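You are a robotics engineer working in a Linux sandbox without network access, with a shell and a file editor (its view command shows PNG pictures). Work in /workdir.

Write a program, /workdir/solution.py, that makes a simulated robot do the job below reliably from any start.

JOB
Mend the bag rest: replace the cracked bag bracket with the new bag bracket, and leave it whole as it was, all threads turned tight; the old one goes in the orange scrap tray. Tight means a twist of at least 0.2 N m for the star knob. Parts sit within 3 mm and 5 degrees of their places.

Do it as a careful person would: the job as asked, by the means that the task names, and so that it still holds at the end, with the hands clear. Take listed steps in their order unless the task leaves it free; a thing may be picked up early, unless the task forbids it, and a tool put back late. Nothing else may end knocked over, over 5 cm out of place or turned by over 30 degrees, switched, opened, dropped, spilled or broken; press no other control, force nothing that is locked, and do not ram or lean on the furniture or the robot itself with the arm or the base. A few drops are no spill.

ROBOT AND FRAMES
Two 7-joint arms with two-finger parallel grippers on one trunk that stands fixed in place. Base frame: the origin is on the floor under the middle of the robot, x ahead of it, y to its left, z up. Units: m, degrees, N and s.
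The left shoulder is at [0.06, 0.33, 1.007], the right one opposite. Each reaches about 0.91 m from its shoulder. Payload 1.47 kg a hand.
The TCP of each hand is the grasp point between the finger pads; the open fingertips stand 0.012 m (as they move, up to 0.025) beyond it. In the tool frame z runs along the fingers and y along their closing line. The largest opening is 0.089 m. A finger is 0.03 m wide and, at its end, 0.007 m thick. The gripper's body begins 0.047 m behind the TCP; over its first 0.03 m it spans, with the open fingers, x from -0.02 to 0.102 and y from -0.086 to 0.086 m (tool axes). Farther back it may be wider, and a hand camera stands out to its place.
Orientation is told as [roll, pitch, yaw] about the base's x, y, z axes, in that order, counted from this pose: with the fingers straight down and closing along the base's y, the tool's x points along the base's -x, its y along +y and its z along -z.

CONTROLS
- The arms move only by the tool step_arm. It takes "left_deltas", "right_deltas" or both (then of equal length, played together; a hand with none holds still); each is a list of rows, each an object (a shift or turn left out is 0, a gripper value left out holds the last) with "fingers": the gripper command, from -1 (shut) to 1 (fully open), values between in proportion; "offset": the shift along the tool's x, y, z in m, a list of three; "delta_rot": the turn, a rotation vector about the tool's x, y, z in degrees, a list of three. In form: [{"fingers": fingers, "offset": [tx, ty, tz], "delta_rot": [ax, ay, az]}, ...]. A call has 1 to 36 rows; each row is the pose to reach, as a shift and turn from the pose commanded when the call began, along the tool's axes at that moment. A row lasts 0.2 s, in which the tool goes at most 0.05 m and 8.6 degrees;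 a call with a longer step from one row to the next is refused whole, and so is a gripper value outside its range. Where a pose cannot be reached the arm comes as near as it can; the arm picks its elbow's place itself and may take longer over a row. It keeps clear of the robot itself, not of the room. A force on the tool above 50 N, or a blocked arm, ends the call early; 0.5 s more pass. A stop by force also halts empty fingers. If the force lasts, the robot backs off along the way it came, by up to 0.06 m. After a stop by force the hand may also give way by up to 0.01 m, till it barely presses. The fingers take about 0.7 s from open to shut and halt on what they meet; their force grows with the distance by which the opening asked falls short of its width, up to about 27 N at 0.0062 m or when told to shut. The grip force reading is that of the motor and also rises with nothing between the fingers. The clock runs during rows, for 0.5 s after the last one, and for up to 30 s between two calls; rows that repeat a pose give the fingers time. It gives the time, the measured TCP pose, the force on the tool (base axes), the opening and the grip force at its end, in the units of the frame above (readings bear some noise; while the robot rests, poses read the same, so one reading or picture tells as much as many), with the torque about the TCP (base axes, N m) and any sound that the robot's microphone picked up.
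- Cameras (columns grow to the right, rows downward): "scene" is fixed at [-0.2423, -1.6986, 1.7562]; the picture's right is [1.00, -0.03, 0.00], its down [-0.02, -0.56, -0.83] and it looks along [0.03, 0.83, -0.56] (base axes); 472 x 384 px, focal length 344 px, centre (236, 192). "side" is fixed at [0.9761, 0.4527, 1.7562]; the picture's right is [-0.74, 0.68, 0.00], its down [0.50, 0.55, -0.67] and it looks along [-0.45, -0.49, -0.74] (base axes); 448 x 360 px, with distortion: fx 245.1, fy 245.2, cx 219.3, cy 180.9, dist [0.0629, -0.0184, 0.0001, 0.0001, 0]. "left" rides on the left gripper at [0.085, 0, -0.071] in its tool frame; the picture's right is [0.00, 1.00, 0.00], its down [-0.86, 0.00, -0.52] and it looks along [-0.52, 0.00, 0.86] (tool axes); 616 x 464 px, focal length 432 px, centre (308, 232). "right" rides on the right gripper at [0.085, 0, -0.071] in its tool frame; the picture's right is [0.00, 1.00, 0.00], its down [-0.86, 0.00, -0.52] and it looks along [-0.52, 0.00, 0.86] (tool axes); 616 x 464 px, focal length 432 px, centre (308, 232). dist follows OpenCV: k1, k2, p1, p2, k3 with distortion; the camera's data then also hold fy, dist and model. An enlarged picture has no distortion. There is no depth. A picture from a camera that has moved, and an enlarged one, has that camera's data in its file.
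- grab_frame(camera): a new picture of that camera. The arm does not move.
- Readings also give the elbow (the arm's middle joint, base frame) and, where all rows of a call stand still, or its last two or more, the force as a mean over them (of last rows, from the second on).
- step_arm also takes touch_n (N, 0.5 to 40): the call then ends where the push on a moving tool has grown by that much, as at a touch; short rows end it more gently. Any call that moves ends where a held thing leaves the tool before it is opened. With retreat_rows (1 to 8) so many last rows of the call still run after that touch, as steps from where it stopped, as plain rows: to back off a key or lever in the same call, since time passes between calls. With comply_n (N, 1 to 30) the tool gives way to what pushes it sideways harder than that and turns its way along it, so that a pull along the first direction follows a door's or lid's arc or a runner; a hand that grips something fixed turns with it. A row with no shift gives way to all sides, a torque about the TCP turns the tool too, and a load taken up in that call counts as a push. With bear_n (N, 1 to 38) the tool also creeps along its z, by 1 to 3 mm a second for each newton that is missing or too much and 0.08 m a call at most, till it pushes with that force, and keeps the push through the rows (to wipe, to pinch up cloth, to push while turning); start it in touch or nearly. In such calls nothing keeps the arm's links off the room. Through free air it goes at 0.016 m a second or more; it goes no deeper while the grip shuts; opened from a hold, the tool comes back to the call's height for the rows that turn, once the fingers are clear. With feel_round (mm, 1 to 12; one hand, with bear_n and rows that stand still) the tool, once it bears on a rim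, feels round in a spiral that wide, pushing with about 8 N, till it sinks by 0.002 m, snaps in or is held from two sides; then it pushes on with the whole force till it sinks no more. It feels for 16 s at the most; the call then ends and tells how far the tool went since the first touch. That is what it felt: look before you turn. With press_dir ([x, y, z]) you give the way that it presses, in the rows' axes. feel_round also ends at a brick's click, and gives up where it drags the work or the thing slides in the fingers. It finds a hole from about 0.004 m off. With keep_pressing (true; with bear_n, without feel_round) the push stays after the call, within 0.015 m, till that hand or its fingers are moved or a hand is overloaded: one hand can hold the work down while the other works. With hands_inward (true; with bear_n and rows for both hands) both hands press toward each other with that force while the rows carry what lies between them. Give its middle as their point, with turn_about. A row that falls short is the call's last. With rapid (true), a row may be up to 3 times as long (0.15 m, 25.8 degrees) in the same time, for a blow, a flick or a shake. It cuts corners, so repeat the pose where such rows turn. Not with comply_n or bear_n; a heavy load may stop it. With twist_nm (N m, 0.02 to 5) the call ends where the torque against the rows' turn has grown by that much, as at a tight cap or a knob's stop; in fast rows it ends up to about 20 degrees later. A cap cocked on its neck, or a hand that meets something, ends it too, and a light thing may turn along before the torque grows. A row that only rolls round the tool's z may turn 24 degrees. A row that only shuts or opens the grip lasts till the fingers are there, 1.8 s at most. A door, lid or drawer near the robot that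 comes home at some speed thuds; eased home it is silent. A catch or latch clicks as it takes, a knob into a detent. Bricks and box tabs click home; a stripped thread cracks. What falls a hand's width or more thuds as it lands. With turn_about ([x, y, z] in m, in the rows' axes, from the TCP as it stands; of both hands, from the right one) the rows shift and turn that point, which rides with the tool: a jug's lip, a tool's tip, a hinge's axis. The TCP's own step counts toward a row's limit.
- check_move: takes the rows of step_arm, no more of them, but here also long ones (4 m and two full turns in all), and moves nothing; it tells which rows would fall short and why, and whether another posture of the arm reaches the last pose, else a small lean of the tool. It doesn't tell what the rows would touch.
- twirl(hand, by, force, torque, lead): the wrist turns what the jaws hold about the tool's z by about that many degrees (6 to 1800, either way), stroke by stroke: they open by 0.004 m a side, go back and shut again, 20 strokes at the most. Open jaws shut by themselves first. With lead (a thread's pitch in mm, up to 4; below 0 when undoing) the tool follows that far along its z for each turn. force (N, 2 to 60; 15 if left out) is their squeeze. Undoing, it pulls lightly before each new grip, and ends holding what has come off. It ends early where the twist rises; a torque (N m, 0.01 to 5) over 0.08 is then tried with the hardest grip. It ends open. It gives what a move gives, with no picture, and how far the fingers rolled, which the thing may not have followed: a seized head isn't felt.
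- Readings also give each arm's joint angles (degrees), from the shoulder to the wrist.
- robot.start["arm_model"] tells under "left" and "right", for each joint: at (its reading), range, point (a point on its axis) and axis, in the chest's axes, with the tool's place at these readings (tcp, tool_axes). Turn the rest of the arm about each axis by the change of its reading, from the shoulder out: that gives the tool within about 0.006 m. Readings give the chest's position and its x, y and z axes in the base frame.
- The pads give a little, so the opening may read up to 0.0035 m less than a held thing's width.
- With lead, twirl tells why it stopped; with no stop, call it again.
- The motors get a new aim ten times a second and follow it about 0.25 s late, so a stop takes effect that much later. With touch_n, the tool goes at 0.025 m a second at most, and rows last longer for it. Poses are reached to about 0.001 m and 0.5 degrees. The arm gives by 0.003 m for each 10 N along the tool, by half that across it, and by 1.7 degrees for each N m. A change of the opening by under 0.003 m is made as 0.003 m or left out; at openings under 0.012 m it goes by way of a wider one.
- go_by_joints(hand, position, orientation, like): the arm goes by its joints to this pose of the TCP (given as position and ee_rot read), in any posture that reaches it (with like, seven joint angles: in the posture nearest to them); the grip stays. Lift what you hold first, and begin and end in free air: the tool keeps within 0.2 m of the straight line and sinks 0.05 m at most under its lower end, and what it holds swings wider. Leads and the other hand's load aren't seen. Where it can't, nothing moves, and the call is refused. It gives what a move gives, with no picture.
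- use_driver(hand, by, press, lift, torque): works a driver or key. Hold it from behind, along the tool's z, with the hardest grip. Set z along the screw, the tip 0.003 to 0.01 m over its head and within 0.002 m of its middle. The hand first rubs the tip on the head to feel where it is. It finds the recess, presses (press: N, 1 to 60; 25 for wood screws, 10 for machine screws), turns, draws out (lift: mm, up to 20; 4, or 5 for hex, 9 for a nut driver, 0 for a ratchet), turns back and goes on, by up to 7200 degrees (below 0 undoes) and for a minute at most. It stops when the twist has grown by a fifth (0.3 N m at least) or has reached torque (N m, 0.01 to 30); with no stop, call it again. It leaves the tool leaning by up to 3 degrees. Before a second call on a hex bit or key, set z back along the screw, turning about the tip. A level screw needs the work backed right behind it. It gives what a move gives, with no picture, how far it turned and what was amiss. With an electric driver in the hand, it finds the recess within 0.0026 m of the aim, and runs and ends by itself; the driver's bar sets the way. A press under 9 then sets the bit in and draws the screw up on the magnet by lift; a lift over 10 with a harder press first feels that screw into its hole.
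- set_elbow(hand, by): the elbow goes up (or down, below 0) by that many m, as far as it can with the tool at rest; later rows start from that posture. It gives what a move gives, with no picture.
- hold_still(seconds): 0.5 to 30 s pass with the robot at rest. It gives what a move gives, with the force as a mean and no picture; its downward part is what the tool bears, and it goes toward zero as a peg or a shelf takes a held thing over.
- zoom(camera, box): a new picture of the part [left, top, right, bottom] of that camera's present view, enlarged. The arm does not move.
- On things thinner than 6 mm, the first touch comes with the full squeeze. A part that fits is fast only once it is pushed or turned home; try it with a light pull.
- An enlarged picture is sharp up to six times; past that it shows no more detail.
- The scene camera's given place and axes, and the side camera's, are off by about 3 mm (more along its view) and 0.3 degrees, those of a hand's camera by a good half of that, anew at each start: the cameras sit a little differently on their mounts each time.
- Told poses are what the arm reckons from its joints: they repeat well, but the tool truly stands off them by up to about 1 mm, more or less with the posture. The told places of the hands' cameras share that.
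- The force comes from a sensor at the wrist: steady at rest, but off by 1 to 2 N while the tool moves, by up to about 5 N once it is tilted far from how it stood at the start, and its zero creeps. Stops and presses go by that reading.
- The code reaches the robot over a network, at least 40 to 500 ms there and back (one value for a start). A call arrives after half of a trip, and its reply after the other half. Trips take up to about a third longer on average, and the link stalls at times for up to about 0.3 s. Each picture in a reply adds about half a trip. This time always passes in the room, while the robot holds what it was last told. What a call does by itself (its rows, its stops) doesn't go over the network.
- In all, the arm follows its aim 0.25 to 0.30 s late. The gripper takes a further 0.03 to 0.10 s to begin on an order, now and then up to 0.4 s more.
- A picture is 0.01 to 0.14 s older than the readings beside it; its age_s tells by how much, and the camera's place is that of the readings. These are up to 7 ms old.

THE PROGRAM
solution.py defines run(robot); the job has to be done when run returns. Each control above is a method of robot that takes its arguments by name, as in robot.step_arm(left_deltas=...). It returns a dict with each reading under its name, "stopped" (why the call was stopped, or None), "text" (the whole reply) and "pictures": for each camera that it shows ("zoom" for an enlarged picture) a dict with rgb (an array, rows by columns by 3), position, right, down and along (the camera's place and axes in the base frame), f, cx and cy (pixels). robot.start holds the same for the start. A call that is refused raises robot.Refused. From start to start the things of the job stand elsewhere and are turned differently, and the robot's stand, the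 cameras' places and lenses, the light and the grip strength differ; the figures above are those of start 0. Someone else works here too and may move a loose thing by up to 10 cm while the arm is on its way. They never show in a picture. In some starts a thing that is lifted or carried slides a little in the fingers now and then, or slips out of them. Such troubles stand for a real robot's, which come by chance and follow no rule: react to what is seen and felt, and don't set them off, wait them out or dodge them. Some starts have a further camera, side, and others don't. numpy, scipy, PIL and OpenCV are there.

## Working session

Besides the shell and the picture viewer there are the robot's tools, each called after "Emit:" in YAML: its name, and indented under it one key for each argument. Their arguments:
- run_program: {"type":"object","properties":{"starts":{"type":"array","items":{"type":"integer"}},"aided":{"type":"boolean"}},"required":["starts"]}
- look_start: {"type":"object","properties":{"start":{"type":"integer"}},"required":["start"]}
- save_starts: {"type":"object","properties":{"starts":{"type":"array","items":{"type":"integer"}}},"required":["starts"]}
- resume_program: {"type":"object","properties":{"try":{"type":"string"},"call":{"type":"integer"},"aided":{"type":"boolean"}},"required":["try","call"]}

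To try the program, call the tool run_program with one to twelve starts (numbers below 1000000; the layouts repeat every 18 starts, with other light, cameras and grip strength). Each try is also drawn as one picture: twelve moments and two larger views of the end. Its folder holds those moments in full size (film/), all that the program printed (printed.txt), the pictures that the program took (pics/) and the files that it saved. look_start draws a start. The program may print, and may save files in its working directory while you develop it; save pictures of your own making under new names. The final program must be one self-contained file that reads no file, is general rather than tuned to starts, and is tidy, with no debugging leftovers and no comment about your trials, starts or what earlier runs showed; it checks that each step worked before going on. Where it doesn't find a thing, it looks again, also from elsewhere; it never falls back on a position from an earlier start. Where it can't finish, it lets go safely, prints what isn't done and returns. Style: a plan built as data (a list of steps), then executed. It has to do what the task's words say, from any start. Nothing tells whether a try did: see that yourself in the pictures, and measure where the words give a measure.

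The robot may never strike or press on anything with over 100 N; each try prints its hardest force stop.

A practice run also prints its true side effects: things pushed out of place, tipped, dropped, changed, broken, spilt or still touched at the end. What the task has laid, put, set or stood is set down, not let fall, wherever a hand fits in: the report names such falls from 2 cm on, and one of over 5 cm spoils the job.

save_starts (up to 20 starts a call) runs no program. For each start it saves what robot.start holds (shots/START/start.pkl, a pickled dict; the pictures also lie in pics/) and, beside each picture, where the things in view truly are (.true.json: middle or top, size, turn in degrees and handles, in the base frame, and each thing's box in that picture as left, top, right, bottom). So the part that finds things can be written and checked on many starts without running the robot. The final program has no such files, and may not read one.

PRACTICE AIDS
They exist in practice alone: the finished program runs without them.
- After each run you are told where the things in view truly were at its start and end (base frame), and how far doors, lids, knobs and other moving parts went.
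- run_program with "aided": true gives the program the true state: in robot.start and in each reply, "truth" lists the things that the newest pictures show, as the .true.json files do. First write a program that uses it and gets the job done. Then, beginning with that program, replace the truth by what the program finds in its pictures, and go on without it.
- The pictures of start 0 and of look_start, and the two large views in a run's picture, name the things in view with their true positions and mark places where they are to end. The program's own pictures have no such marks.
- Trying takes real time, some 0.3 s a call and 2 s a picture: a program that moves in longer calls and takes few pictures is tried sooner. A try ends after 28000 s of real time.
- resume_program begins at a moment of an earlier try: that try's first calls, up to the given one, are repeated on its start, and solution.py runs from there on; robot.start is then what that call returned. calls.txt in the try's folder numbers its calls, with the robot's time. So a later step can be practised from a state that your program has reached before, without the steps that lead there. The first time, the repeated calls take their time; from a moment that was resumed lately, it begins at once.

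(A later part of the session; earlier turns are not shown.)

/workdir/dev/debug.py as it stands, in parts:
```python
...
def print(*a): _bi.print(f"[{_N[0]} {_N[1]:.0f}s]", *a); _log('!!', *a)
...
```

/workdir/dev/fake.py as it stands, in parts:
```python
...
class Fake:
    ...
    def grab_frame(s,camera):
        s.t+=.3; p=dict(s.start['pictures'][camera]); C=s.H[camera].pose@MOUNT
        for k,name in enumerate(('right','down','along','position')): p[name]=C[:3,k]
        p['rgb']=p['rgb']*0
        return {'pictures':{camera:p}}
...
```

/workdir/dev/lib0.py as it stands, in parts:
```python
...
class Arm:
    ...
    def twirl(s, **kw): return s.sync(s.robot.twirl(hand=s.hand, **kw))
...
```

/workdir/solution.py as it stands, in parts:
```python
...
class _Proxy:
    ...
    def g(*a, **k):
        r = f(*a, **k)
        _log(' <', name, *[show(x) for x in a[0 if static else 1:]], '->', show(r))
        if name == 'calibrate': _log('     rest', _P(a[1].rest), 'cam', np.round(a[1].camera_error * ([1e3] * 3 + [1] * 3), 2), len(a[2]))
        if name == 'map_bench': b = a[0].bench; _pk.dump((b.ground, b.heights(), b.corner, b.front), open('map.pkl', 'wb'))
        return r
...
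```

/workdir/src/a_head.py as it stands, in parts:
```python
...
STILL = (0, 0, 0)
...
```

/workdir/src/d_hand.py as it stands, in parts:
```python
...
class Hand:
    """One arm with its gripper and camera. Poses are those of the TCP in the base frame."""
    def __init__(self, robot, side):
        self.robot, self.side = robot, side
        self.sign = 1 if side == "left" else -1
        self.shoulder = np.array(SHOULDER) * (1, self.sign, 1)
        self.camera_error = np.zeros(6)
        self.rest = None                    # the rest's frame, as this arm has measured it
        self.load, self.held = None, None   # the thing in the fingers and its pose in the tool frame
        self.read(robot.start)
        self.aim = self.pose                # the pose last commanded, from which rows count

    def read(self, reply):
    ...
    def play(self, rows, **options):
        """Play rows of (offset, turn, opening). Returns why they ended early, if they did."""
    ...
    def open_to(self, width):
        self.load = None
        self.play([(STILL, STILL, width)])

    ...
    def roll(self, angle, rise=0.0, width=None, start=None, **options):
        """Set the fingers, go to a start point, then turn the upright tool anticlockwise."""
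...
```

```bash
cd /workdir && awk '/== fit the new/{p=1} p' runs/015_start0/debug.txt | grep -v truth | cut -c1-175 | sed -n 1,125p
```

```text
[120 276s] == fit the new bracket
[120 276s]  < choose_grip new bracket studs -> (right (0.6767,-0.1766,0.7388 y-167.0 t0.0) (0.0000,0.0000,0.0315 y180.0 t170.0))
[121 282s]      . l step 25  [0.4194, 0.3502, 1.0492] [0.0, 0.0, 32.9] F [-0.1, -0.4, -0.3] Tz 0.0 w 0.0464 j 29,-26,-26,126,-11,78,-139  
[122 283s]      . r set_ 0 {'hand': 'right', 'by': 0.3} [0.4204, -0.35, 1.0502] [0.0, -0.2, -33.1] F [-0.1, 0.0, 0.0] Tz 0.0 w 0.0889 j 26,-26,-24,126,-10,78,-140  right hand 
[123 288s]      . r step 23  [0.6618, -0.1792, 0.857] [0.1, 10.1, -166.9] F [-0.4, -0.1, -0.4] Tz 0.01 w 0.0561 j 33,30,-22,100,15,43,-9  
[124 288s]    fit BRACKET (0.6754,-0.1771,0.7388 y12.8 t0.0) m0.63 s0.82 d [-1.4 -0.2  0. ] [ 0.   0.  -0.2]
[124 288s]    crack False
[124 288s]  < sight new bracket _ -> (0.6754,-0.1771,0.7388 y12.8 t0.0)
[125 290s]      . r step 2  [0.6754, -0.1774, 0.8227] [0.1, 10.0, -167.4] F [-0.4, 0.3, 0.1] Tz -0.01 w 0.0561 j 31,36,-20,97,17,40,-9  
[126 293s]      . r step 14 {'touch_n': 4} [0.6756, -0.1772, 0.7701] [0.1, 10.0, -167.4] F [-0.2, 0.3, -0.4] Tz 0.01 w 0.0561 j 30,42,-19,97,20,34,-11  
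[127 295s]      . r step 1  [0.6755, -0.177, 0.7703] [0.1, 10.0, -167.4] F [-0.4, 0.2, -0.3] Tz 0.0 w 0.0361 j 30,42,-19,97,20,34,-11  
[128 296s]      . r step 4 {'touch_n': 12} [0.6751, -0.177, 0.7855] [0.1, 10.0, -167.4] F [-0.6, 0.3, -1.6] Tz 0.0 w 0.0361 j 31,40,-19,97,20,36,-11  
[128 296s]  < pick_up new bracket studs -> right
[129 300s]      . r step 15  [0.68, 0.0254, 0.8591] [0.3, 10.1, -90.0] F [-0.3, 0.2, -1.0] Tz 0.0 w 0.0361 j 26,54,2,55,8,66,-66  
[129 300s]  < carry right studs -> (0.6807,0.0257,0.7811 y-90.0 t0.0)
[130 300s]    fit BRACKET (0.6807,0.0253,0.8275 y-90.0 t0.2) m0.67 s0.42 d [ 0.1  0.5 -0.1] [ 0.  -0.1 -0.2]
[130 300s]    fit BRACKET (0.6806,0.0322,0.8315 y-90.3 t4.8) m0.42 s0.43 d [-6.8  0.4  3.9] [ 0.  -4.9 -0.4]
[130 300s]  < check_grip right -> True
[131 301s]      . r step 1  [0.6803, 0.0255, 0.854] [0.2, 10.1, -90.1] F [-0.4, 0.0, -1.5] Tz 0.0 w 0.0361 j 26,55,2,55,8,66,-66  
[132 306s]      . r step 25 {'touch_n': 3} [0.6805, 0.0259, 0.8126] [0.2, 10.1, -90.1] F [0.1, 0.2, -0.3] Tz -0.03 w 0.0361 j 26,57,2,58,8,61,-66 STOP stopped in row 24 (right
[133 308s]      . r hold 0 {'seconds': 0.5} [0.6805, 0.0259, 0.8126] [0.2, 10.1, -90.1] F [-0.6, -0.1, 0.8] Tz 0.0 w 0.0361 j 26,57,2,58,8,61,-66  
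[133 308s]  < lower right (0.6807,0.0257,0.7811 y-90.0 t0.0) -> -0.0000
[133 308s]  < slip_on right -> None
[134 309s]      . r step 1  [0.6805, 0.0259, 0.8126] [0.3, 10.1, -90.0] F [-0.1, 0.2, -0.3] Tz 0.01 w 0.0464 j 26,57,2,58,8,61,-66  
[135 310s]      . r step 5  [0.6801, 0.0142, 0.8919] [-0.2, 10.1, -90.1] F [-0.3, 0.0, -0.4] Tz 0.0 w 0.0464 j 25,52,2,53,8,70,-66  
[136 310s]    fit BRACKET (0.6816,0.0248,0.7811 y-89.9 t0.0) m0.56 s0.82 d [0.8 0.8 0. ] [0.  0.  0.1]
[136 310s] == put the clamp plate back
[136 310s]  < choose_grip clamp plate studs -> (left (0.5819,-0.0748,0.7388 y90.2 t0.0) (0.0000,0.0000,0.0281 y180.0 t180.0))
[137 316s]      . r step 24  [0.4211, -0.3511, 1.0499] [0.2, 0.1, -33.2] F [-0.3, -0.1, -0.4] Tz 0.0 w 0.0464 j 5,-23,-7,126,-2,77,-148  
[138 317s]      . l set_ 0 {'hand': 'left', 'by': 0.3} [0.4196, 0.3503, 1.049] [0.0, 0.0, 33.0] F [-0.3, -0.6, 0.0] Tz 0.01 w 0.0464 j 12,-24,-12,126,-5,77,-146  left hand out
[139 323s]      . l step 25  [0.5813, -0.0755, 0.8354] [-0.1, -0.2, 90.0] F [0.0, -0.6, -0.2] Tz 0.01 w 0.0431 j 35,46,5,73,-4,62,-50  
[140 323s]    fit PLATE (0.5822,-0.0745,0.7388 y90.2 t0.0) m0.70 s1.00 d [ 0.3 -0.3  0. ] [0. 0. 0.]
[140 323s]  < sight clamp plate _ -> (0.5822,-0.0745,0.7388 y90.2 t0.0)
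[141 324s]      . l step 3  [0.5825, -0.0743, 0.7778] [-0.2, -0.2, 90.0] F [-0.1, -0.7, 0.6] Tz 0.01 w 0.0431 j 35,50,5,74,-4,56,-50  
[142 325s]      . l step 1  [0.5821, -0.0753, 0.7773] [-0.1, -0.2, 90.0] F [-0.1, -0.3, -0.2] Tz 0.01 w 0.0431 j 35,50,5,74,-5,56,-50  
[143 326s]      . l step 1  [0.5819, -0.0742, 0.7771] [-0.1, 0.3, 90.5] F [-0.1, -0.6, 0.2] Tz 0.01 w 0.0431 j 34,50,5,75,-4,55,-50  
[144 327s]      . l step 3 {'touch_n': 4} [0.5821, -0.0749, 0.7667] [-0.1, 0.3, 90.5] F [-0.1, -0.7, 0.2] Tz 0.01 w 0.0431 j 34,51,5,75,-4,54,-50  
[145 329s]      . l step 1  [0.5818, -0.0744, 0.7668] [0.2, 0.1, 90.2] F [0.0, -0.8, -0.1] Tz 0.02 w 0.024 j 34,51,5,74,-4,55,-50  
[146 330s]      . l step 3 {'touch_n': 12} [0.5815, -0.0744, 0.7817] [0.2, 0.1, 90.2] F [-0.3, -0.4, -0.6] Tz 0.0 w 0.024 j 34,50,5,74,-4,56,-50  
[146 330s]  < pick_up clamp plate studs -> left
[147 333s]      . l step 12  [0.6796, 0.0242, 0.854] [0.2, 0.1, 89.7] F [0.3, -0.6, -0.3] Tz 0.02 w 0.024 j 24,54,5,56,-4,71,-62  
[147 333s]  < carry left studs -> (0.6795,0.0240,0.7968 y89.8 t0.0)
[148 333s]    fit PLATE (0.6792,0.0252,0.8259 y89.7 t0.3) m0.72 s0.77 d [ 1.1  0.3 -0.1] [ 0.  -0.3 -0. ]
[148 333s]    fit PLATE (0.6792,0.0252,0.8259 y89.7 t0.3) m0.72 s0.77 d [ 1.1  0.3 -0.1] [ 0.  -0.3 -0. ]
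[148 333s]  < check_grip left -> True
[149 334s]      . l step 1  [0.6797, 0.0228, 0.8499] [0.2, 0.1, 89.7] F [0.1, -0.4, -0.2] Tz 0.01 w 0.024 j 24,54,5,56,-4,71,-62  
[150 338s]      . l step 16 {'touch_n': 3} [0.6802, 0.0229, 0.825] [0.2, 0.5, 89.7] F [-0.1, -0.8, 0.3] Tz 0.02 w 0.024 j 24,55,5,58,-4,67,-62 STOP stopped in row 16 (left han
[151 339s]      . r hold 0 {'seconds': 0.5} [0.421, -0.3511, 1.0498] [0.2, 0.1, -33.2] F [-0.4, -0.3, -0.2] Tz 0.01 w 0.0464 j 5,-23,-7,126,-2,77,-148  
[151 339s]  < lower left (0.6795,0.0240,0.7968 y89.8 t0.0) -> 0.0001
[151 339s]  < slip_on left -> None
[152 340s]      . l step 1  [0.6802, 0.023, 0.8249] [0.2, 0.5, 89.8] F [0.0, -0.6, 0.0] Tz 0.0 w 0.0341 j 24,55,5,58,-4,67,-62  
[153 342s]      . l step 5  [0.6803, 0.0232, 0.8876] [0.2, 0.5, 89.7] F [-0.2, -0.4, -0.2] Tz 0.0 w 0.0341 j 24,53,5,52,-4,76,-63  
[154 342s]    fit PLATE (0.6794,0.0234,0.7968 y89.6 t0.0) m0.64 s1.00 d [-0.6  0.1  0. ] [ 0.   0.  -0.2]
[154 342s] == screw the first knob tight
[154 342s]  < choose_grip first knob studs -> (left (0.5824,0.0241,0.7388 y150.0 t0.0) (0.0000,0.0000,0.0326 y180.0 t170.0))
[155 346s]      . l step 13  [0.5739, 0.0289, 0.8246] [0.1, 9.8, 150.2] F [-0.3, -0.2, -0.4] Tz 0.02 w 0.046 j 35,28,-4,107,4,35,-2  
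[156 346s]    fit KNOB (0.5820,0.0242,0.7388 y0.0 t0.0) m0.79 s1.00 d [ 0.3 -0.1  0. ] [0. 0. 0.]
[156 346s]  < sight first knob _ -> (0.5820,0.0242,0.7388 y0.0 t0.0)
[157 347s]      . l step 2  [0.5822, 0.0238, 0.792] [0.1, 9.8, 150.1] F [0.0, -0.7, 0.0] Tz 0.04 w 0.046 j 34,33,-4,106,4,32,-2  
[158 348s]      . l step 1  [0.5816, 0.0239, 0.7914] [0.1, 9.8, 150.1] F [-0.2, -0.6, -0.3] Tz 0.03 w 0.046 j 34,33,-4,106,4,32,-2  
[159 350s]      . l step 5 {'touch_n': 4} [0.5821, 0.024, 0.7712] [-0.2, 10.1, 150.1] F [-0.4, -0.5, 0.1] Tz 0.03 w 0.046 j 34,35,-4,106,4,29,-2  
[160 351s]      . l step 1  [0.5821, 0.0239, 0.7712] [-0.2, 10.1, 150.1] F [-0.4, -0.5, 0.1] Tz 0.04 w 0.0255 j 34,35,-4,106,4,29,-2  
[161 352s]      . l step 3 {'touch_n': 12} [0.5817, 0.024, 0.7863] [-0.2, 10.1, 150.1] F [0.2, -0.4, -0.4] Tz 0.02 w 0.0255 j 34,33,-4,106,4,31,-2  
[161 352s]  < pick_up first knob studs -> left
[162 355s]      . l step 11  [0.6796, -0.0096, 0.8593] [-0.1, 10.1, 150.1] F [0.3, -0.4, -0.7] Tz 0.02 w 0.0255 j 31,46,-4,70,3,53,-3  
[162 355s]  < carry left studs -> (0.6794,-0.0100,0.8048 y149.8 t0.0)
[163 355s]    fit KNOB (0.6793,-0.0099,0.8269 y150.0 t0.1) m0.79 s1.00 d [-0.1  0.5  0. ] [ 0. -0.  0.]
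[163 355s]  < check_grip left -> True
[164 356s]      . l step 1  [0.6798, -0.0096, 0.8542] [-0.2, 10.1, 150.1] F [0.5, -0.6, -0.1] Tz 0.02 w 0.0255 j 31,46,-4,71,3,53,-3  
[165 358s]      . l step 9 {'touch_n': 3} [0.6801, -0.0093, 0.8431] [-0.2, 10.1, 150.1] F [0.6, -0.8, 0.2] Tz 0.04 w 0.0255 j 31,47,-4,71,3,52,-3 STOP stopped in row 7 (left h
[166 359s]      . r hold 0 {'seconds': 0.5} [0.421, -0.3511, 1.0498] [0.2, 0.1, -33.2] F [-0.3, 0.1, -0.3] Tz 0.01 w 0.0464 j 5,-23,-7,126,-2,77,-148  
[166 359s]  < lower left (0.6794,-0.0100,0.8108 y149.8 t0.0) -> -0.0001
[166 359s]  < slip_on left 0.0060 -> None
[167 361s]      . l step 4 {'touch_n': 5} [0.6802, -0.0094, 0.8433] [-0.1, 10.1, 150.1] F [0.2, -0.4, -0.2] Tz 0.02 w 0.0255 j 31,47,-3,71,3,52,-3 STOP stopped in row 4 (left 
[168 362s]      . r hold 0 {'seconds': 0.5} [0.421, -0.3511, 1.0498] [0.2, 0.1, -33.2] F [-0.1, 0.1, -0.1] Tz 0.0 w 0.0464 j 5,-23,-7,126,-2,77,-148  
[169 363s]      . l step 1  [0.6801, -0.0093, 0.8431] [-0.2, 10.1, 150.1] F [0.1, -0.4, -0.1] Tz 0.03 w 0.0255 j 31,47,-3,71,3,52,-3  
[169 363s]  < comes_free left -> False
[170 364s]      . l step 1  [0.6801, -0.0093, 0.8431] [-0.2, 10.1, 150.1] F [0.2, -0.4, -0.1] Tz 0.02 w 0.0356 j 31,47,-3,71,3,52,-3  
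[171 365s]      . l step 4  [0.6727, -0.0054, 0.9071] [-0.2, 10.1, 150.1] F [0.2, -0.5, -0.6] Tz 0.02 w 0.0356 j 31,42,-3,70,3,58,-3  
[172 371s]      . l step 27  [0.6792, -0.0103, 0.8663] [0.1, -0.1, -52.1] F [0.4, -0.5, 0.0] Tz 0.01 w 0.0455 j 38,61,-24,42,22,79,150  
[173 372s]      . l step 1  [0.6792, -0.0098, 0.8592] [0.1, -0.1, -52.1] F [0.3, -0.5, -0.4] Tz 0.01 w 0.0455 j 38,61,-24,44,22,78,149  
[174 374s]      . l step 5 {'touch_n': 4} [0.6793, -0.0106, 0.8415] [0.1, -0.1, -52.1] F [0.2, -1.0, -0.2] Tz 0.02 w 0.0455 j 39,62,-24,46,22,76,149  
[175 375s]      . l step 1  [0.6794, -0.0106, 0.841] [0.1, -0.1, -51.6] F [0.0, -0.4, -0.1] Tz 0.01 w 0.0455 j 39,62,-24,46,22,76,150  
[176 376s]      . l step 1  [0.6794, -0.0106, 0.8409] [0.1, -0.1, -51.6] F [-0.1, -0.4, 0.0] Tz 0.0 w 0.0455 j 39,62,-24,46,22,76,150  
[177 377s]      . l step 1  [0.6795, -0.0093, 0.8418] [0.1, -0.1, -51.6] F [0.1, -0.5, 0.3] Tz 0.01 w 0.0455 j 39,62,-24,46,22,76,150  
[178 380s]      . l step 14 {'twist_nm': 0.12} [0.6806, -0.0092, 0.8412] [0.1, -0.2, -1.9] F [2.0, 1.4, 2.1] Tz 0.04 w 0.0255 j 19,62,23,45,-21,76,-146  
[179 384s]      . l step 15  [0.6795, -0.0096, 0.8405] [-0.1, -0.1, -51.3] F [0.1, -1.2, 0.0] Tz 0.01 w 0.0356 j 39,62,-25,46,23,76,150  
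[180 388s]      . l step 14 {'twist_nm': 0.12} [0.6799, -0.0094, 0.84] [0.2, -0.1, -1.8] F [2.1, 1.5, 0.1] Tz 0.03 w 0.0249 j 20,62,22,46,-20,76,-146  
[181 392s]      . l step 15  [0.6795, -0.0103, 0.8397] [0.0, -0.1, -51.1] F [0.2, -0.4, 0.8] Tz 0.01 w 0.0361 j 39,62,-26,46,23,76,150  
[182 396s]      . l step 14 {'twist_nm': 0.12} [0.6802, -0.0093, 0.8389] [0.2, -0.1, -1.8] F [2.1, 2.6, 0.2] Tz 0.03 w 0.0255 j 20,62,22,45,-20,75,-146  
[183 399s]      . l step 15  [0.6788, -0.0101, 0.8387] [-0.2, 0.0, -51.2] F [0.1, -0.4, 0.5] Tz 0.0 w 0.0356 j 38,62,-23,46,21,75,150  
[184 403s]      . l step 14 {'twist_nm': 0.12} [0.6797, -0.0094, 0.8376] [0.2, 0.1, -1.7] F [0.1, 1.8, -0.4] Tz 0.03 w 0.0255 j 20,62,21,45,-19,76,-146  
[185 407s]      . l step 15  [0.6798, -0.01, 0.8373] [0.1, 0.0, -51.1] F [-0.3, -0.3, 0.0] Tz 0.0 w 0.0356 j 38,62,-24,45,21,75,150  
[186 410s]      . l step 14 {'twist_nm': 0.12} [0.6806, -0.0094, 0.8369] [0.2, 0.0, -1.7] F [0.7, 2.2, 0.1] Tz 0.03 w 0.0249 j 20,62,21,45,-19,76,-146  
[187 414s]      . l step 15  [0.6798, -0.0103, 0.8371] [0.0, -0.1, -51.2] F [0.0, -0.8, -0.1] Tz 0.0 w 0.0361 j 39,62,-24,46,22,75,150  
[188 418s]      . l step 14 {'twist_nm': 0.12} [0.6805, -0.0094, 0.8363] [0.2, -0.1, -1.5] F [1.9, 1.5, -0.2] Tz 0.03 w 0.0255 j 20,62,21,45,-19,75,-146  
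[189 422s]      . l step 15  [0.6793, -0.0098, 0.8349] [-0.1, 0.4, -51.3] F [0.3, -0.8, -0.8] Tz 0.01 w 0.0356 j 38,63,-24,45,21,76,150  
[190 426s]      . l step 14 {'twist_nm': 0.12} [0.6798, -0.0094, 0.8353] [0.2, 0.0, 0.4] F [0.2, 0.8, 0.1] Tz -0.09 w 0.0255 j 20,62,21,46,-19,75,-144 STOP stopped in row 14 (
[191 430s]      . l step 15  [0.679, -0.01, 0.8351] [0.0, 0.6, -51.2] F [0.1, -0.5, 0.1] Tz 0.0 w 0.0356 j 38,63,-24,44,21,76,150  
[192 431s]      . l step 1  [0.68, -0.0094, 0.8354] [0.2, 0.5, -51.2] F [2.4, 0.5, 0.3] Tz 0.01 w 0.0249 j 38,63,-24,44,21,76,150  
[193 432s]      . l step 1  [0.68, -0.0093, 0.8354] [0.1, 0.3, -53.8] F [1.7, 1.6, -0.3] Tz 0.12 w 0.0249 j 38,62,-23,45,21,75,148  
[194 432s]      . l step 1  [0.68, -0.0093, 0.8354] [0.1, 0.3, -56.1] F [3.8, 0.0, 0.1] Tz 0.14 w 0.0249 j 38,62,-23,45,21,76,146  
[195 433s]      . l step 1  [0.6801, -0.0093, 0.8354] [0.0, 0.2, -58.6] F [3.7, 0.2, 0.0] Tz 0.13 w 0.0249 j 38,62,-22,45,20,75,143  
[196 434s]      . l step 1  [0.6801, -0.0092, 0.8354] [0.0, 0.2, -60.9] F [2.9, 0.6, -0.2] Tz 0.15 w 0.0249 j 38,62,-22,45,20,75,141  
[197 435s]      . l step 1  [0.6801, -0.0092, 0.8354] [-0.1, 0.1, -63.7] F [3.5, 0.2, -0.1] Tz 0.17 w 0.0249 j 38,62,-22,45,20,75,138  
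[198 436s]      . l step 1  [0.6801, -0.0092, 0.8354] [0.0, 0.1, -65.9] F [4.7, 0.1, 0.0] Tz 0.18 w 0.0249 j 38,62,-21,46,19,75,136  
[199 436s]      . l step 1  [0.6801, -0.0092, 0.8354] [0.0, 0.2, -68.4] F [3.8, 0.0, -0.2] Tz 0.22 w 0.0249 j 37,62,-21,46,19,75,134  
[200 437s]      . l step 1  [0.6801, -0.0092, 0.8353] [0.0, 0.2, -70.9] F [2.5, 0.3, -0.1] Tz 0.28 w 0.0249 j 37,62,-21,46,19,75,131  
[200 437s]  < tighten left -> 0.2800
[201 438s]      . l step 1  [0.6789, -0.0101, 0.8355] [0.1, 0.2, -71.5] F [0.3, -0.6, -0.5] Tz 0.01 w 0.0361 j 38,62,-21,46,19,75,131  
[202 440s]      . l step 4  [0.678, -0.0087, 0.8998] [0.1, 0.1, -71.5] F [0.0, -0.7, 0.1] Tz 0.01 w 0.0361 j 36,61,-20,36,18,85,132  
[203 442s]      . l step 6  [0.6792, -0.01, 0.863] [0.1, 0.2, -71.5] F [0.2, -0.5, 0.0] Tz 0.01 w 0.0 j 37,61,-20,42,18,79,131  
[204 446s]      . l step 17 {'touch_n': 3} [0.6792, -0.01, 0.8486] [0.1, 0.2, -71.5] F [0.2, -0.3, 0.4] Tz 0.0 w 0.0 j 37,61,-20,44,18,76,131 STOP stopped in row 13 (left hand
[205 446s]      . l step 1  [0.6798, -0.0104, 0.8626] [-0.1, -0.3, -71.5] F [0.2, -0.2, -0.2] Tz 0.01 w 0.0 j 36,61,-20,43,18,78,131  
[205 446s]  < knob_excess first knob -> -0.0000
[205 446s] == screw the second knob tight
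[205 446s]  < choose_grip second knob studs -> (left (0.5820,0.0849,0.7388 y150.0 t0.0) (0.0000,0.0000,0.0304 y180.0 t180.0))
[206 452s]      . l step 24  [0.5819, 0.0849, 0.8236] [0.1, -0.1, 150.0] F [0.0, -0.6, 0.2] Tz 0.0 w 0.0455 j 23,30,3,101,-2,49,-4  
[207 452s]    fit KNOB (0.5819,0.0853,0.7388 y0.0 t0.0) m0.80 s1.00 d [0.2 0.1 0. ] [0. 0. 0.]
[207 452s]  < sight second knob _ -> (0.5819,0.0853,0.7388 y0.0 t0.0)
[208 453s]      . l step 2  [0.5817, 0.0851, 0.7894] [0.1, -0.1, 150.0] F [-0.2, -0.7, 0.3] Tz 0.0 w 0.0455 j 23,33,2,102,-2,45,-4  
[209 455s]      . l step 6 {'touch_n': 4} [0.5818, 0.0853, 0.7692] [0.1, -0.1, 150.0] F [0.0, -0.6, 0.4] Tz 0.0 w 0.0455 j 23,35,2,102,-2,43,-4  
[210 456s]      . l step 1  [0.5818, 0.0853, 0.7691] [0.1, -0.1, 150.0] F [0.1, -0.6, 0.5] Tz 0.01 w 0.0255 j 23,35,2,102,-2,43,-4  
[211 458s]      . l step 3 {'touch_n': 12} [0.5817, 0.0857, 0.7844] [0.1, 0.0, 150.0] F [0.1, -0.4, -0.1] Tz 0.0 w 0.0255 j 23,34,3,102,-2,44,-4  
[211 458s]  < pick_up second knob studs -> left
```

View /workdir/runs/015_start0/film.png

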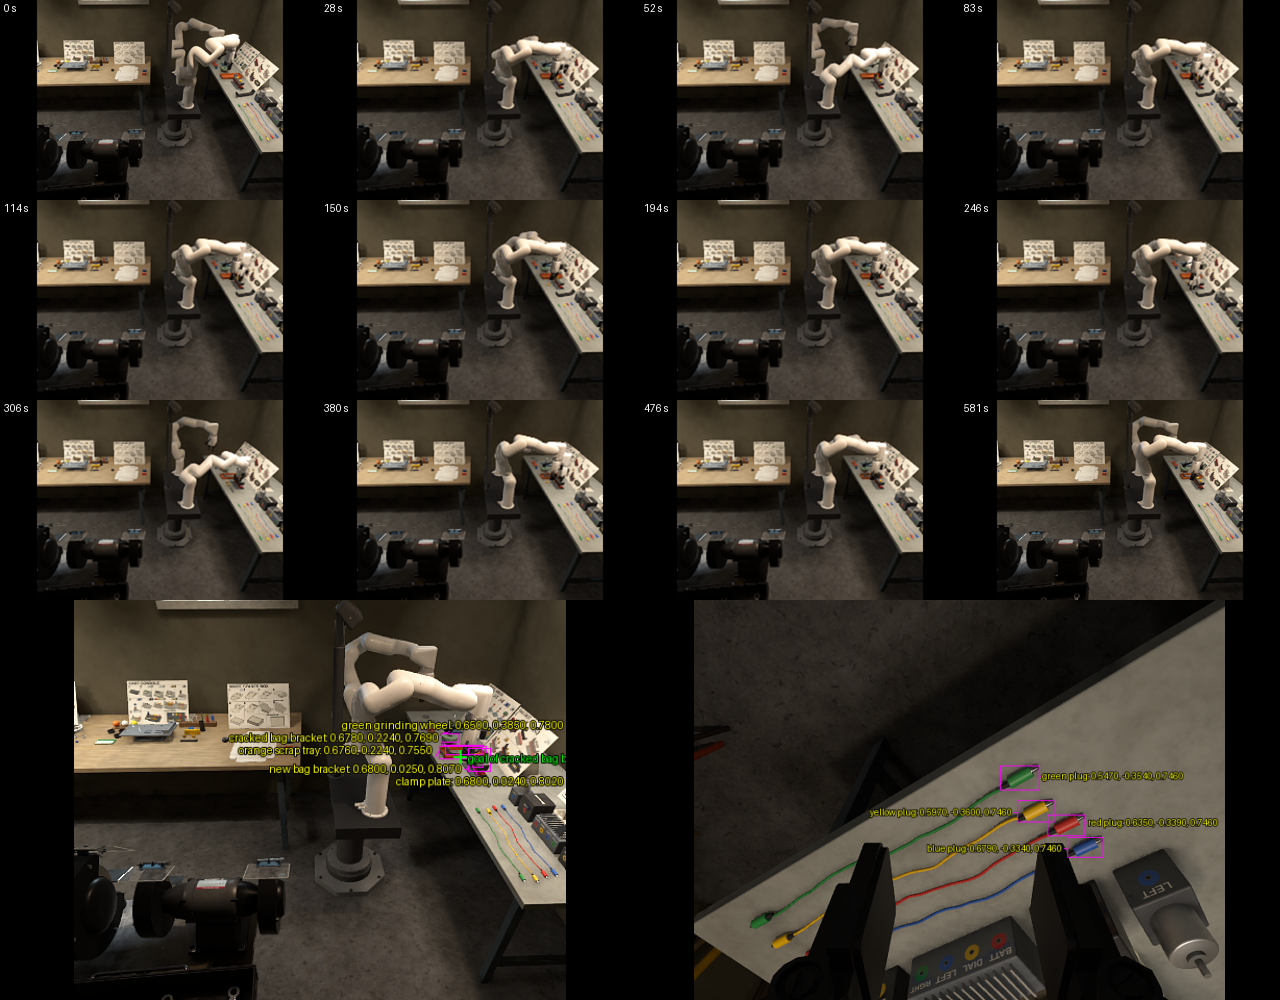

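```bash
cd /workdir && cat > dev/tight.py <<'E'
import sys,re
for d in sys.argv[1:]:
    L=open(d+'/debug.txt').read().split('\n')
    for i,l in enumerate(L):
        if '< tighten' in l:
            k=i-1; t=[]
            while 'twist_nm' not in L[k] and '==' not in L[k]:
                m=re.search(r'Tz (\S+) w (\S+)',L[k]); k-=1
                if m: t.append(m.group(1))
            print(d[5:],' '.join(t[::-1]),'|',l.split('->')[1])
E
python dev/tight.py runs/015_start{0,1,6}; grep -h "< lower\|knob_excess\|feel_round" runs/015_start*/debug.txt | cut -c1-110; awk '/== fit the new/{p=1} p' runs/015_start17/debug.txt | cut -c1-175 | head -8; grep -n "fit BRACKET\|search" runs/015_start17/debug.txt | head -5 | cut -c1-200
```

```text
015_start0 0.0 0.01 0.12 0.14 0.13 0.15 0.17 0.18 0.22 0.28 |  0.2800
015_start0 0.01 -0.01 0.06 0.09 0.08 0.11 0.12 0.12 0.14 0.18 0.18 0.21 0.21 0.28 0.26 0.23 0.17 0.14 0.12 0.12 0.07 0.24 0.28 0.36 |  0.3500
015_start1 -0.02 -0.03 0.08 0.08 0.07 0.11 0.15 0.16 0.22 0.17 0.18 0.17 0.12 0.1 0.19 0.2 0.27 |  0.2900
015_start1 -0.03 -0.07 0.19 0.22 0.24 0.17 0.3 |  0.3300
015_start6 -0.01 -0.01 0.06 0.08 0.11 0.14 0.14 0.14 0.12 0.14 0.22 0.26 0.25 0.31 |  0.3200
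015_start6 -0.01 0.01 0.02 0.04 0.06 0.07 0.09 0.08 0.14 0.15 0.13 0.13 0.12 0.05 0.14 0.16 0.22 0.24 0.27 |  0.2800
[19 36s]  < knob_excess first knob -> -0.0038
[58 141s]  < lower left (0.5820,0.0265,0.7388 y-60.0 t0.0) -> 0.0003
[87 220s]  < lower left (0.5820,0.0865,0.7388 y-60.0 t0.0) -> 0.0003
[103 247s]  < lower left (0.5820,-0.0735,0.7388 y90.0 t0.0) -> -0.0001
[117 273s]  < lower left (0.6764,0.2231,0.7428 y-177.5 t0.0) -> -0.0001
[133 308s]  < lower right (0.6807,0.0257,0.7811 y-90.0 t0.0) -> -0.0000
[151 339s]  < lower left (0.6795,0.0240,0.7968 y89.8 t0.0) -> 0.0001
[166 359s]  < lower left (0.6794,-0.0100,0.8108 y149.8 t0.0) -> -0.0001
[205 446s]  < knob_excess first knob -> -0.0000
[218 467s]  < lower left (0.6796,0.0580,0.8108 y149.8 t0.0) -> 0.0069
[219 471s]      . l step 2 {'bear_n': 6, 'feel_round': 3} [0.6794, 0.0587, 0.8408] [-0.4, 0.1, 149.6] F [0.8, 
[272 572s]  < knob_excess second knob -> -0.0000
[19 39s]  < knob_excess first knob -> 0.0002
[48 123s]  < lower right (0.6320,-0.1233,0.7382 y-30.0 t0.0) -> 0.0006
[77 209s]  < lower right (0.6320,-0.1933,0.7382 y-30.0 t0.0) -> -0.0005
[91 234s]  < lower right (0.6420,-0.0333,0.7382 y-150.0 t0.0) -> -0.0012
[107 265s]  < lower right (0.7079,0.0659,0.7422 y172.5 t0.0) -> 0.0008
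[127 316s]  < lower right (0.7295,-0.1258,0.7802 y-89.9 t0.0) -> -0.0010
[144 345s]  < lower right (0.7295,-0.1258,0.7962 y90.1 t0.0) -> -0.0009
[158 369s]  < lower right (0.7296,-0.1598,0.8102 y-149.9 t0.0) -> 0.0001
[203 474s]  < knob_excess first knob -> -0.0001
[218 498s]  < lower right (0.7294,-0.0918,0.8102 y-179.9 t0.0) -> 0.0067
[219 501s]      . r step 2 {'bear_n': 6, 'feel_round': 3} [0.729, -0.0925, 0.8425] [0.1, 10.5, -179.7] F [-0.5
[258 600s]  < knob_excess second knob -> -0.0001
[19 37s]  < knob_excess first knob -> -0.0027
[60 153s]  < lower right (0.5822,-0.0212,0.7405 y0.0 t0.0) -> 0.0002
[89 241s]  < lower right (0.5822,-0.0812,0.7405 y0.0 t0.0) -> 0.0006
[107 269s]  < lower right (0.6022,-0.1612,0.7405 y-30.0 t0.0) -> -0.0010
[126 308s]  < lower left (0.6840,0.1860,0.7445 y-175.8 t0.0) -> -0.0003
[19 34s]  < knob_excess first knob -> -0.0015
[59 148s]  < lower right (0.6037,0.0975,0.7389 y0.0 t0.0) -> 0.0000
[86 229s]  < lower right (0.6437,-0.1925,0.7389 y-60.0 t0.0) -> 0.0003
[103 256s]  < lower right (0.7137,-0.2125,0.7389 y-120.0 t0.0) -> 0.0000
[124 300s]  < lower left (0.6641,0.2014,0.7429 y-178.2 t0.0) -> -0.0003
[143 339s]  < lower right (0.6812,-0.0250,0.7809 y-90.2 t0.0) -> -0.0001
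[159 364s]  < lower right (0.6812,-0.0250,0.7969 y-90.2 t0.0) -> 0.0004
[178 389s]  < lower right (0.6811,-0.0590,0.8109 y-60.2 t0.0) -> 0.0061
[179 397s]      . r step 2 {'bear_n': 6, 'feel_round': 3} [0.6806, -0.0601, 0.841] [0.0, 0.5, -60.1] F [0.0, 0
[221 489s]  < knob_excess first knob -> 0.0001
[232 509s]  < lower right (0.6813,0.0090,0.8109 y-150.2 t0.0) -> 0.0002
[279 612s]  < knob_excess second knob -> 0.0004
[129 312s] == fit the new bracket
[129 312s]  < choose_grip new bracket studs -> None
[129 312s]  < choose_grip new bracket bench -> (right (0.7958,-0.0860,0.7405 y-87.9 t0.0) (0.0000,-0.0046,0.0371 y-177.1 t158.5))
[130 318s]      . l step 26  [0.419, 0.3506, 1.0487] [0.0, 0.0, 33.1] F [0.6, 0.3, 0.0] Tz 0.0 w 0.0463 j 28,-26,-26,126,-11,78,-139  
[131 319s]      . r set_ 0 {'hand': 'right', 'by': 0.3} [0.4209, -0.3492, 1.0506] [-0.3, 0.2, -33.3] F [0.2, -1.0, -0.1] Tz 0.01 w 0.0341 j -21,-24,15,125,6,78,-155  right han
[132 325s]      . r step 23  [0.7809, -0.1165, 0.8596] [8.4, 19.8, -84.9] F [-0.8, -0.7, 0.1] Tz -0.02 w 0.0559 j 4,61,18,48,4,61,-84  
[133 325s]    truth new(0.795,-0.087,0.740 y92 t0) plate(0.602,-0.162,0.740 y-30 t0) knob(0.581,-0.080,0.740 y-81 t0) knob(0.581,-0.020,0.740 y-76 t0) old(0.686,0.187,0.744 y4
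[133 325s]    fit BRACKET (0.7957,-0.0847,0.7405 y92.1 t0.0) m0.67 s0.82 d [1.3 0.  0. ] [ 0.  0. -0.]
5:[3 4s]    search 4124 2.9s ['(0.7931,-0.0885,0.7429 y91.9 t0.0) m0.64 s0.94', '(0.7932,-0.0885,0.7429 y92.0 t0.0) m0.64 s0.94', '(0.7929,-0.0885,0.7429 y92.4 t0.0) m0.64 s0.94']
8:[3 4s]    search 90 0.3s ['(0.6821,0.1840,0.7429 y4.1 t0.0) m0.64 s1.00', '(0.6821,0.1840,0.7429 y4.2 t0.0) m0.64 s1.00', '(0.6822,0.1840,0.7429 y4.1 t0.0) m0.64 s1.00']
62:[30 61s]    fit BRACKET (0.7946,-0.0880,0.7405 y91.8 t0.0) m0.65 s0.94 d [ 0.4 -1.5  0. ] [ 0.   0.  -0.1]
63:[30 61s]    fit BRACKET (0.7958,-0.0860,0.7405 y92.1 t0.0) m0.70 s0.92 d [ 2.3 -2.8  0. ] [0.  0.  0.2]
195:[122 300s]    fit BRACKET (0.6810,0.1842,0.7852 y-176.4 t0.4) m0.68 s0.43 d [ 2.6  1.  -0.6] [-0.  -0.3 -0.2]
```

```bash
cd /workdir && sed -n 188,193p runs/015_start0/calls.txt; cat > /tmp/exp.py <<'E'

def run(robot):
    class P:
        start=robot.start; Refused=robot.Refused
        def __getattr__(s,n):
            def f(**k):
                r=getattr(robot,n)(**k); s.r=r if n!='grab_frame' else s.r; s.g=r; return r
            return f
    R=P(); R.r=robot.start
    h=Hand(R,'left')
    def show(w,pic=True):
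        r=R.r; y=''
        if pic:
            R.grab_frame(camera='left'); t=R.g['truth']; t=t['things'] if isinstance(t,dict) else t
            y=[x['yaw'] for x in t if x['name']=='star knob' and x['centre'][2]>0.8]
        ex=[l for l in r['text'].split('\n') if not l.startswith(('left_', 'right_', 'chest', 't:', 'truth', 'right joints', 'left joints'))]
        print(w,r['left_ee_rot'][2],'Tz',r['left_torque'],'F',r['left_ft_force'],'w',r['left_gripper_width'],'g',r['left_grip_force'],y,' '.join(ex)[:400] if w[0]=='t' else '')
    show('start')
    h.play([(STILL,STILL,0.0)]); show('shut')
    for k in range(44):
        h.roll(-2.5); show('r',k%4==3)
    h.open_to(0.036); show('open')
    h.read(R.twirl(hand='left',by=60,force=60,torque=0.3,lead=1)); show('twirl+')
    h.read(R.twirl(hand='left',by=60,force=60,torque=0.4)); show('twirl+')
E
cat src/a_head.py src/b_parts.py src/c_vision.py src/d_hand.py /tmp/exp.py | sed 's/^        self.read(robot.start)/        self.read(robot.start)/' > solution.py
```

```text
188 418.0 s step_arm
189 421.8 s step_arm
190 425.7 s step_arm
191 429.6 s step_arm
192 430.6 s step_arm
193 431.5 s step_arm
```

Emit:
resume_program:
  try: "015_start0"
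  call: 191
  aided: true

```text
start 0: the program ran to its end; ended at 493 s after 64 calls; force stops 0; side effects: none; picture: runs/016_start0/film.png
truly, at the start (base frame, m): new bag bracket middle [0.675, -0.178, 0.765], turned 13.0 degrees; clamp plate middle [0.68, 0.025, 0.802], turned -90.0 degrees; star knob middle [0.68, 0.059, 0.815], turned -90.0 degrees; star knob middle [0.68, -0.009, 0.815], turned -90.0 degrees; cracked bag bracket middle [0.68, 0.025, 0.807], turned -90.0 degrees; scrap top [0.676, 0.224, 0.744], turned 3.0 degrees; orange scrap tray middle [0.676, 0.224, 0.755], turned 3.0 degrees; green grinding wheel middle [0.65, 0.385, 0.78], turned -90.0 degrees; round wooden prop middle [0.65, 0.385, 0.755], turned -90.0 degrees; green plug middle [0.547, -0.354, 0.746], turned 0.0 degrees; reducing bush middle [0.57, 0.475, 0.749], turned -90.0 degrees; yellow plug middle [0.597, -0.36, 0.746], turned 180.0 degrees; red plug middle [0.635, -0.339, 0.746], turned 0.0 degrees; brass hand nut middle [0.645, 0.488, 0.748], turned -90.0 degrees; blue plug middle [0.679, -0.334, 0.746], turned 0.0 degrees
truly, at the end (base frame, m): new bag bracket middle [0.68, 0.025, 0.807], turned 90.0 degrees; clamp plate middle [0.68, 0.024, 0.802], turned -90.0 degrees; star knob middle [0.582, 0.086, 0.749], turned -97.0 degrees; star knob middle [0.68, -0.009, 0.815], turned -129.0 degrees; cracked bag bracket middle [0.678, 0.224, 0.769], turned 3.0 degrees; scrap top [0.676, 0.224, 0.744], turned 3.0 degrees; orange scrap tray middle [0.676, 0.224, 0.755], turned 3.0 degrees; bag rest leaflet middle [0.932, 0.097, 0.873], turned -93.0 degrees; green plug middle [0.547, -0.354, 0.746], turned 0.0 degrees; blue plug middle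 [0.679, -0.334, 0.746], turned 0.0 degrees; red plug middle [0.635, -0.339, 0.746], turned 0.0 degrees; yellow plug middle [0.597, -0.36, 0.746], turned 180.0 degrees; green grinding wheel middle [0.65, 0.385, 0.78], turned -90.0 degrees; round wooden prop middle [0.65, 0.385, 0.755], turned -90.0 degrees
g 26.7  
r -88.4 Tz [0.14, -0.02, 0.27] F [2.8, 1.4, -0.1] w 0.0255 g 26.9  
r -90.9 Tz [0.08, -0.11, 0.26] F [4.1, 1.1, 0.0] w 0.0255 g 26.8 [-125.0] 
r -93.8 Tz [0.12, -0.02, 0.25] F [2.7, 1.0, 0.2] w 0.0255 g 26.8  
r -96.0 Tz [0.1, -0.11, 0.21] F [3.7, 0.1, 0.0] w 0.0255 g 26.7  
r -98.6 Tz [0.07, -0.03, 0.16] F [4.6, -0.4, -0.2] w 0.0255 g 27.1  
r -101.0 Tz [0.12, -0.08, 0.16] F [3.9, -0.1, 0.2] w 0.0255 g 27.2 [-126.0] 
r -103.7 Tz [0.12, -0.04, 0.14] F [3.5, 0.2, -0.2] w 0.0255 g 26.8  
r -106.2 Tz [0.13, -0.07, 0.05] F [3.9, -0.3, 0.0] w 0.0253 g 26.4  
r -108.5 Tz [0.14, -0.18, 0.17] F [2.4, 0.7, -0.2] w 0.0253 g 26.8  
r -111.1 Tz [0.12, 0.0, 0.29] F [4.0, -0.3, -0.3] w 0.0249 g 26.7 [-126.0] 
r -113.2 Tz [0.2, -0.09, 0.3] F [4.6, -1.0, 0.2] w 0.0253 g 27.3  
r -115.9 Tz [0.1, -0.02, 0.39] F [1.3, -1.5, 0.0] w 0.0253 g 26.5  
r -118.5 Tz [0.06, -0.03, 0.27] F [-0.9, 0.3, 0.8] w 0.0255 g 27.1  
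r -120.9 Tz [0.06, -0.04, 0.31] F [-0.7, -0.3, -0.2] w 0.0255 g 27.1 [-127.0] 
r -123.6 Tz [0.09, -0.11, 0.28] F [-1.2, -0.6, 0.1] w 0.0255 g 26.8  
r -126.2 Tz [0.15, 0.09, 0.19] F [0.2, -0.6, -0.2] w 0.0255 g 26.9  
r -128.7 Tz [0.0, -0.15, 0.18] F [-0.2, -0.4, -0.3] w 0.0255 g 26.8  
r -131.0 Tz [0.04, -0.05, 0.18] F [-0.3, -0.5, 0.1] w 0.0255 g 27.3 [-127.0] 
r -133.6 Tz [0.07, 0.02, 0.16] F [-0.7, -0.2, 0.0] w 0.0255 g 26.5  
r -136.3 Tz [0.03, -0.06, 0.12] F [-0.5, -0.3, 0.1] w 0.0253 g 26.7  
r -138.8 Tz [0.24, 0.1, 0.05] F [0.7, -1.2, -0.2] w 0.0253 g 27.3  
r -141.2 Tz [0.18, 0.01, 0.23] F [-1.4, -0.1, 0.6] w 0.0249 g 26.8 [-127.0] 
r -143.6 Tz [0.09, -0.04, 0.33] F [1.1, -0.4, 0.2] w 0.0249 g 27.5  
r -145.7 Tz [-0.07, -0.12, 0.36] F [0.0, -0.1, 0.0] w 0.0253 g 26.9  
r -148.3 Tz [0.03, 0.06, 0.35] F [-0.8, 0.5, 0.1] w 0.0253 g 27.0  
r -151.1 Tz [0.18, 0.04, 0.25] F [1.1, -1.5, -0.1] w 0.0255 g 27.1 [-128.0] 
r -153.5 Tz [0.08, 0.05, 0.27] F [-0.8, 0.3, 0.7] w 0.0255 g 27.1  
r -156.1 Tz [0.12, -0.02, 0.22] F [0.3, -0.5, 0.1] w 0.0255 g 27.1  
r -158.6 Tz [-0.03, -0.06, 0.21] F [-0.8, 0.3, 0.0] w 0.0255 g 27.2  
r -160.9 Tz [0.06, 0.01, 0.19] F [2.1, -0.2, 0.0] w 0.0255 g 26.5 [-128.0] 
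open -161.5 Tz [0.07, -0.04, 0.0] F [-0.2, -0.3, -0.3] w 0.0356 g 0.1 [-128.0] 
twirl+ -174.6 Tz [0.09, -0.03, 0.01] F [-0.2, -0.4, 0.0] w 0.0392 g 0.1 [-128.0] fingers rolled: 1.0 strokes: 2 stopped: the twist at the wrist rose to the torque asked for
twirl+ 125.2 Tz [0.04, -0.01, 0.01] F [0.0, -0.1, -0.2] w 0.0385 g 0.1 [-129.0] fingers rolled: 60.0 strokes: 1
```

```bash
cd /workdir && head -18 runs/016_start0/printed.txt; grep -h "truth" runs/015_start0/debug.txt | tail -4 | cut -c1-200
```

```text
start -51.2 Tz [0.11, 0.02, 0.0] F [0.1, -0.5, 0.1] w 0.0356 g 0.0 [-96.0] 
shut -51.3 Tz [0.11, -0.06, 0.02] F [2.4, 0.3, -0.1] w 0.0249 g 27.1 [-96.0] 
r -53.7 Tz [0.11, -0.1, 0.1] F [1.6, 1.3, -0.2] w 0.0249 g 26.7  
r -56.2 Tz [0.13, 0.0, 0.14] F [3.8, 0.3, -0.1] w 0.0249 g 27.0  
r -58.6 Tz [0.09, 0.15, 0.14] F [3.8, 0.2, -0.3] w 0.0249 g 26.8  
r -60.9 Tz [0.06, 0.07, 0.14] F [3.9, 0.2, -0.2] w 0.0249 g 27.2 [-105.0] 
r -63.7 Tz [0.12, 0.06, 0.18] F [3.9, 0.2, -0.2] w 0.0249 g 26.7  
r -65.9 Tz [0.05, 0.09, 0.19] F [4.2, 0.4, 0.1] w 0.0249 g 26.6  
r -68.4 Tz [0.11, 0.01, 0.2] F [2.3, 0.5, -0.2] w 0.0249 g 26.8  
r -70.9 Tz [0.03, 0.02, 0.24] F [3.5, 0.1, -0.5] w 0.0249 g 27.0 [-115.0] 
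r -73.3 Tz [0.15, 0.02, 0.28] F [3.2, 0.0, 0.1] w 0.0253 g 27.3  
r -75.7 Tz [0.11, 0.05, 0.3] F [4.5, 0.0, -0.4] w 0.0253 g 26.5  
r -78.3 Tz [0.09, 0.03, 0.33] F [5.3, 0.0, -0.2] w 0.0253 g 27.0  
r -80.7 Tz [0.18, -0.21, 0.31] F [0.7, 1.6, -0.1] w 0.0253 g 27.0 [-123.0] 
r -83.2 Tz [0.18, 0.06, 0.39] F [4.9, 0.2, 0.3] w 0.0253 g 26.8  
r -86.0 Tz [0.14, 0.05, 0.33] F [4.0, 1.1, -0.1] w 0.0255 g 26.7  
r -88.4 Tz [0.14, -0.02, 0.27] F [2.8, 1.4, -0.1] w 0.0255 g 26.9  
r -90.9 Tz [0.08, -0.11, 0.26] F [4.1, 1.1, 0.0] w 0.0255 g 26.8 [-125.0] 
[156 346s]    truth new(0.680,0.025,0.782 y90 t0) plate(0.680,0.024,0.798 y-90 t0) knob(0.582,0.086,0.740 y-97 t0) knob(0.583,0.025,0.740 y-88 t0) old(0.678,0.224,0.744 y3 t0) tray(0.676,0.224,0.740 y
[163 355s]    truth new(0.680,0.025,0.782 y90 t0) plate(0.680,0.024,0.798 y-90 t0) knob(0.582,0.086,0.740 y-97 t0) knob(0.680,-0.009,0.828 y-88 t0) old(0.678,0.224,0.744 y3 t0) tray(0.676,0.224,0.740 
[207 452s]    truth new(0.680,0.025,0.782 y90 t0) plate(0.680,0.024,0.798 y-90 t0) knob(0.582,0.086,0.740 y-97 t0) knob(0.680,-0.009,0.806 y-115 t0) old(0.678,0.224,0.744 y3 t0) tray(0.676,0.224,0.740
[213 461s]    truth new(0.680,0.025,0.782 y90 t0) plate(0.680,0.024,0.798 y-90 t0) knob(0.681,0.058,0.828 y-97 t1) knob(0.680,-0.009,0.806 y-115 t0) old(0.678,0.224,0.744 y3 t0) tray(0.676,0.224,0.740
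```

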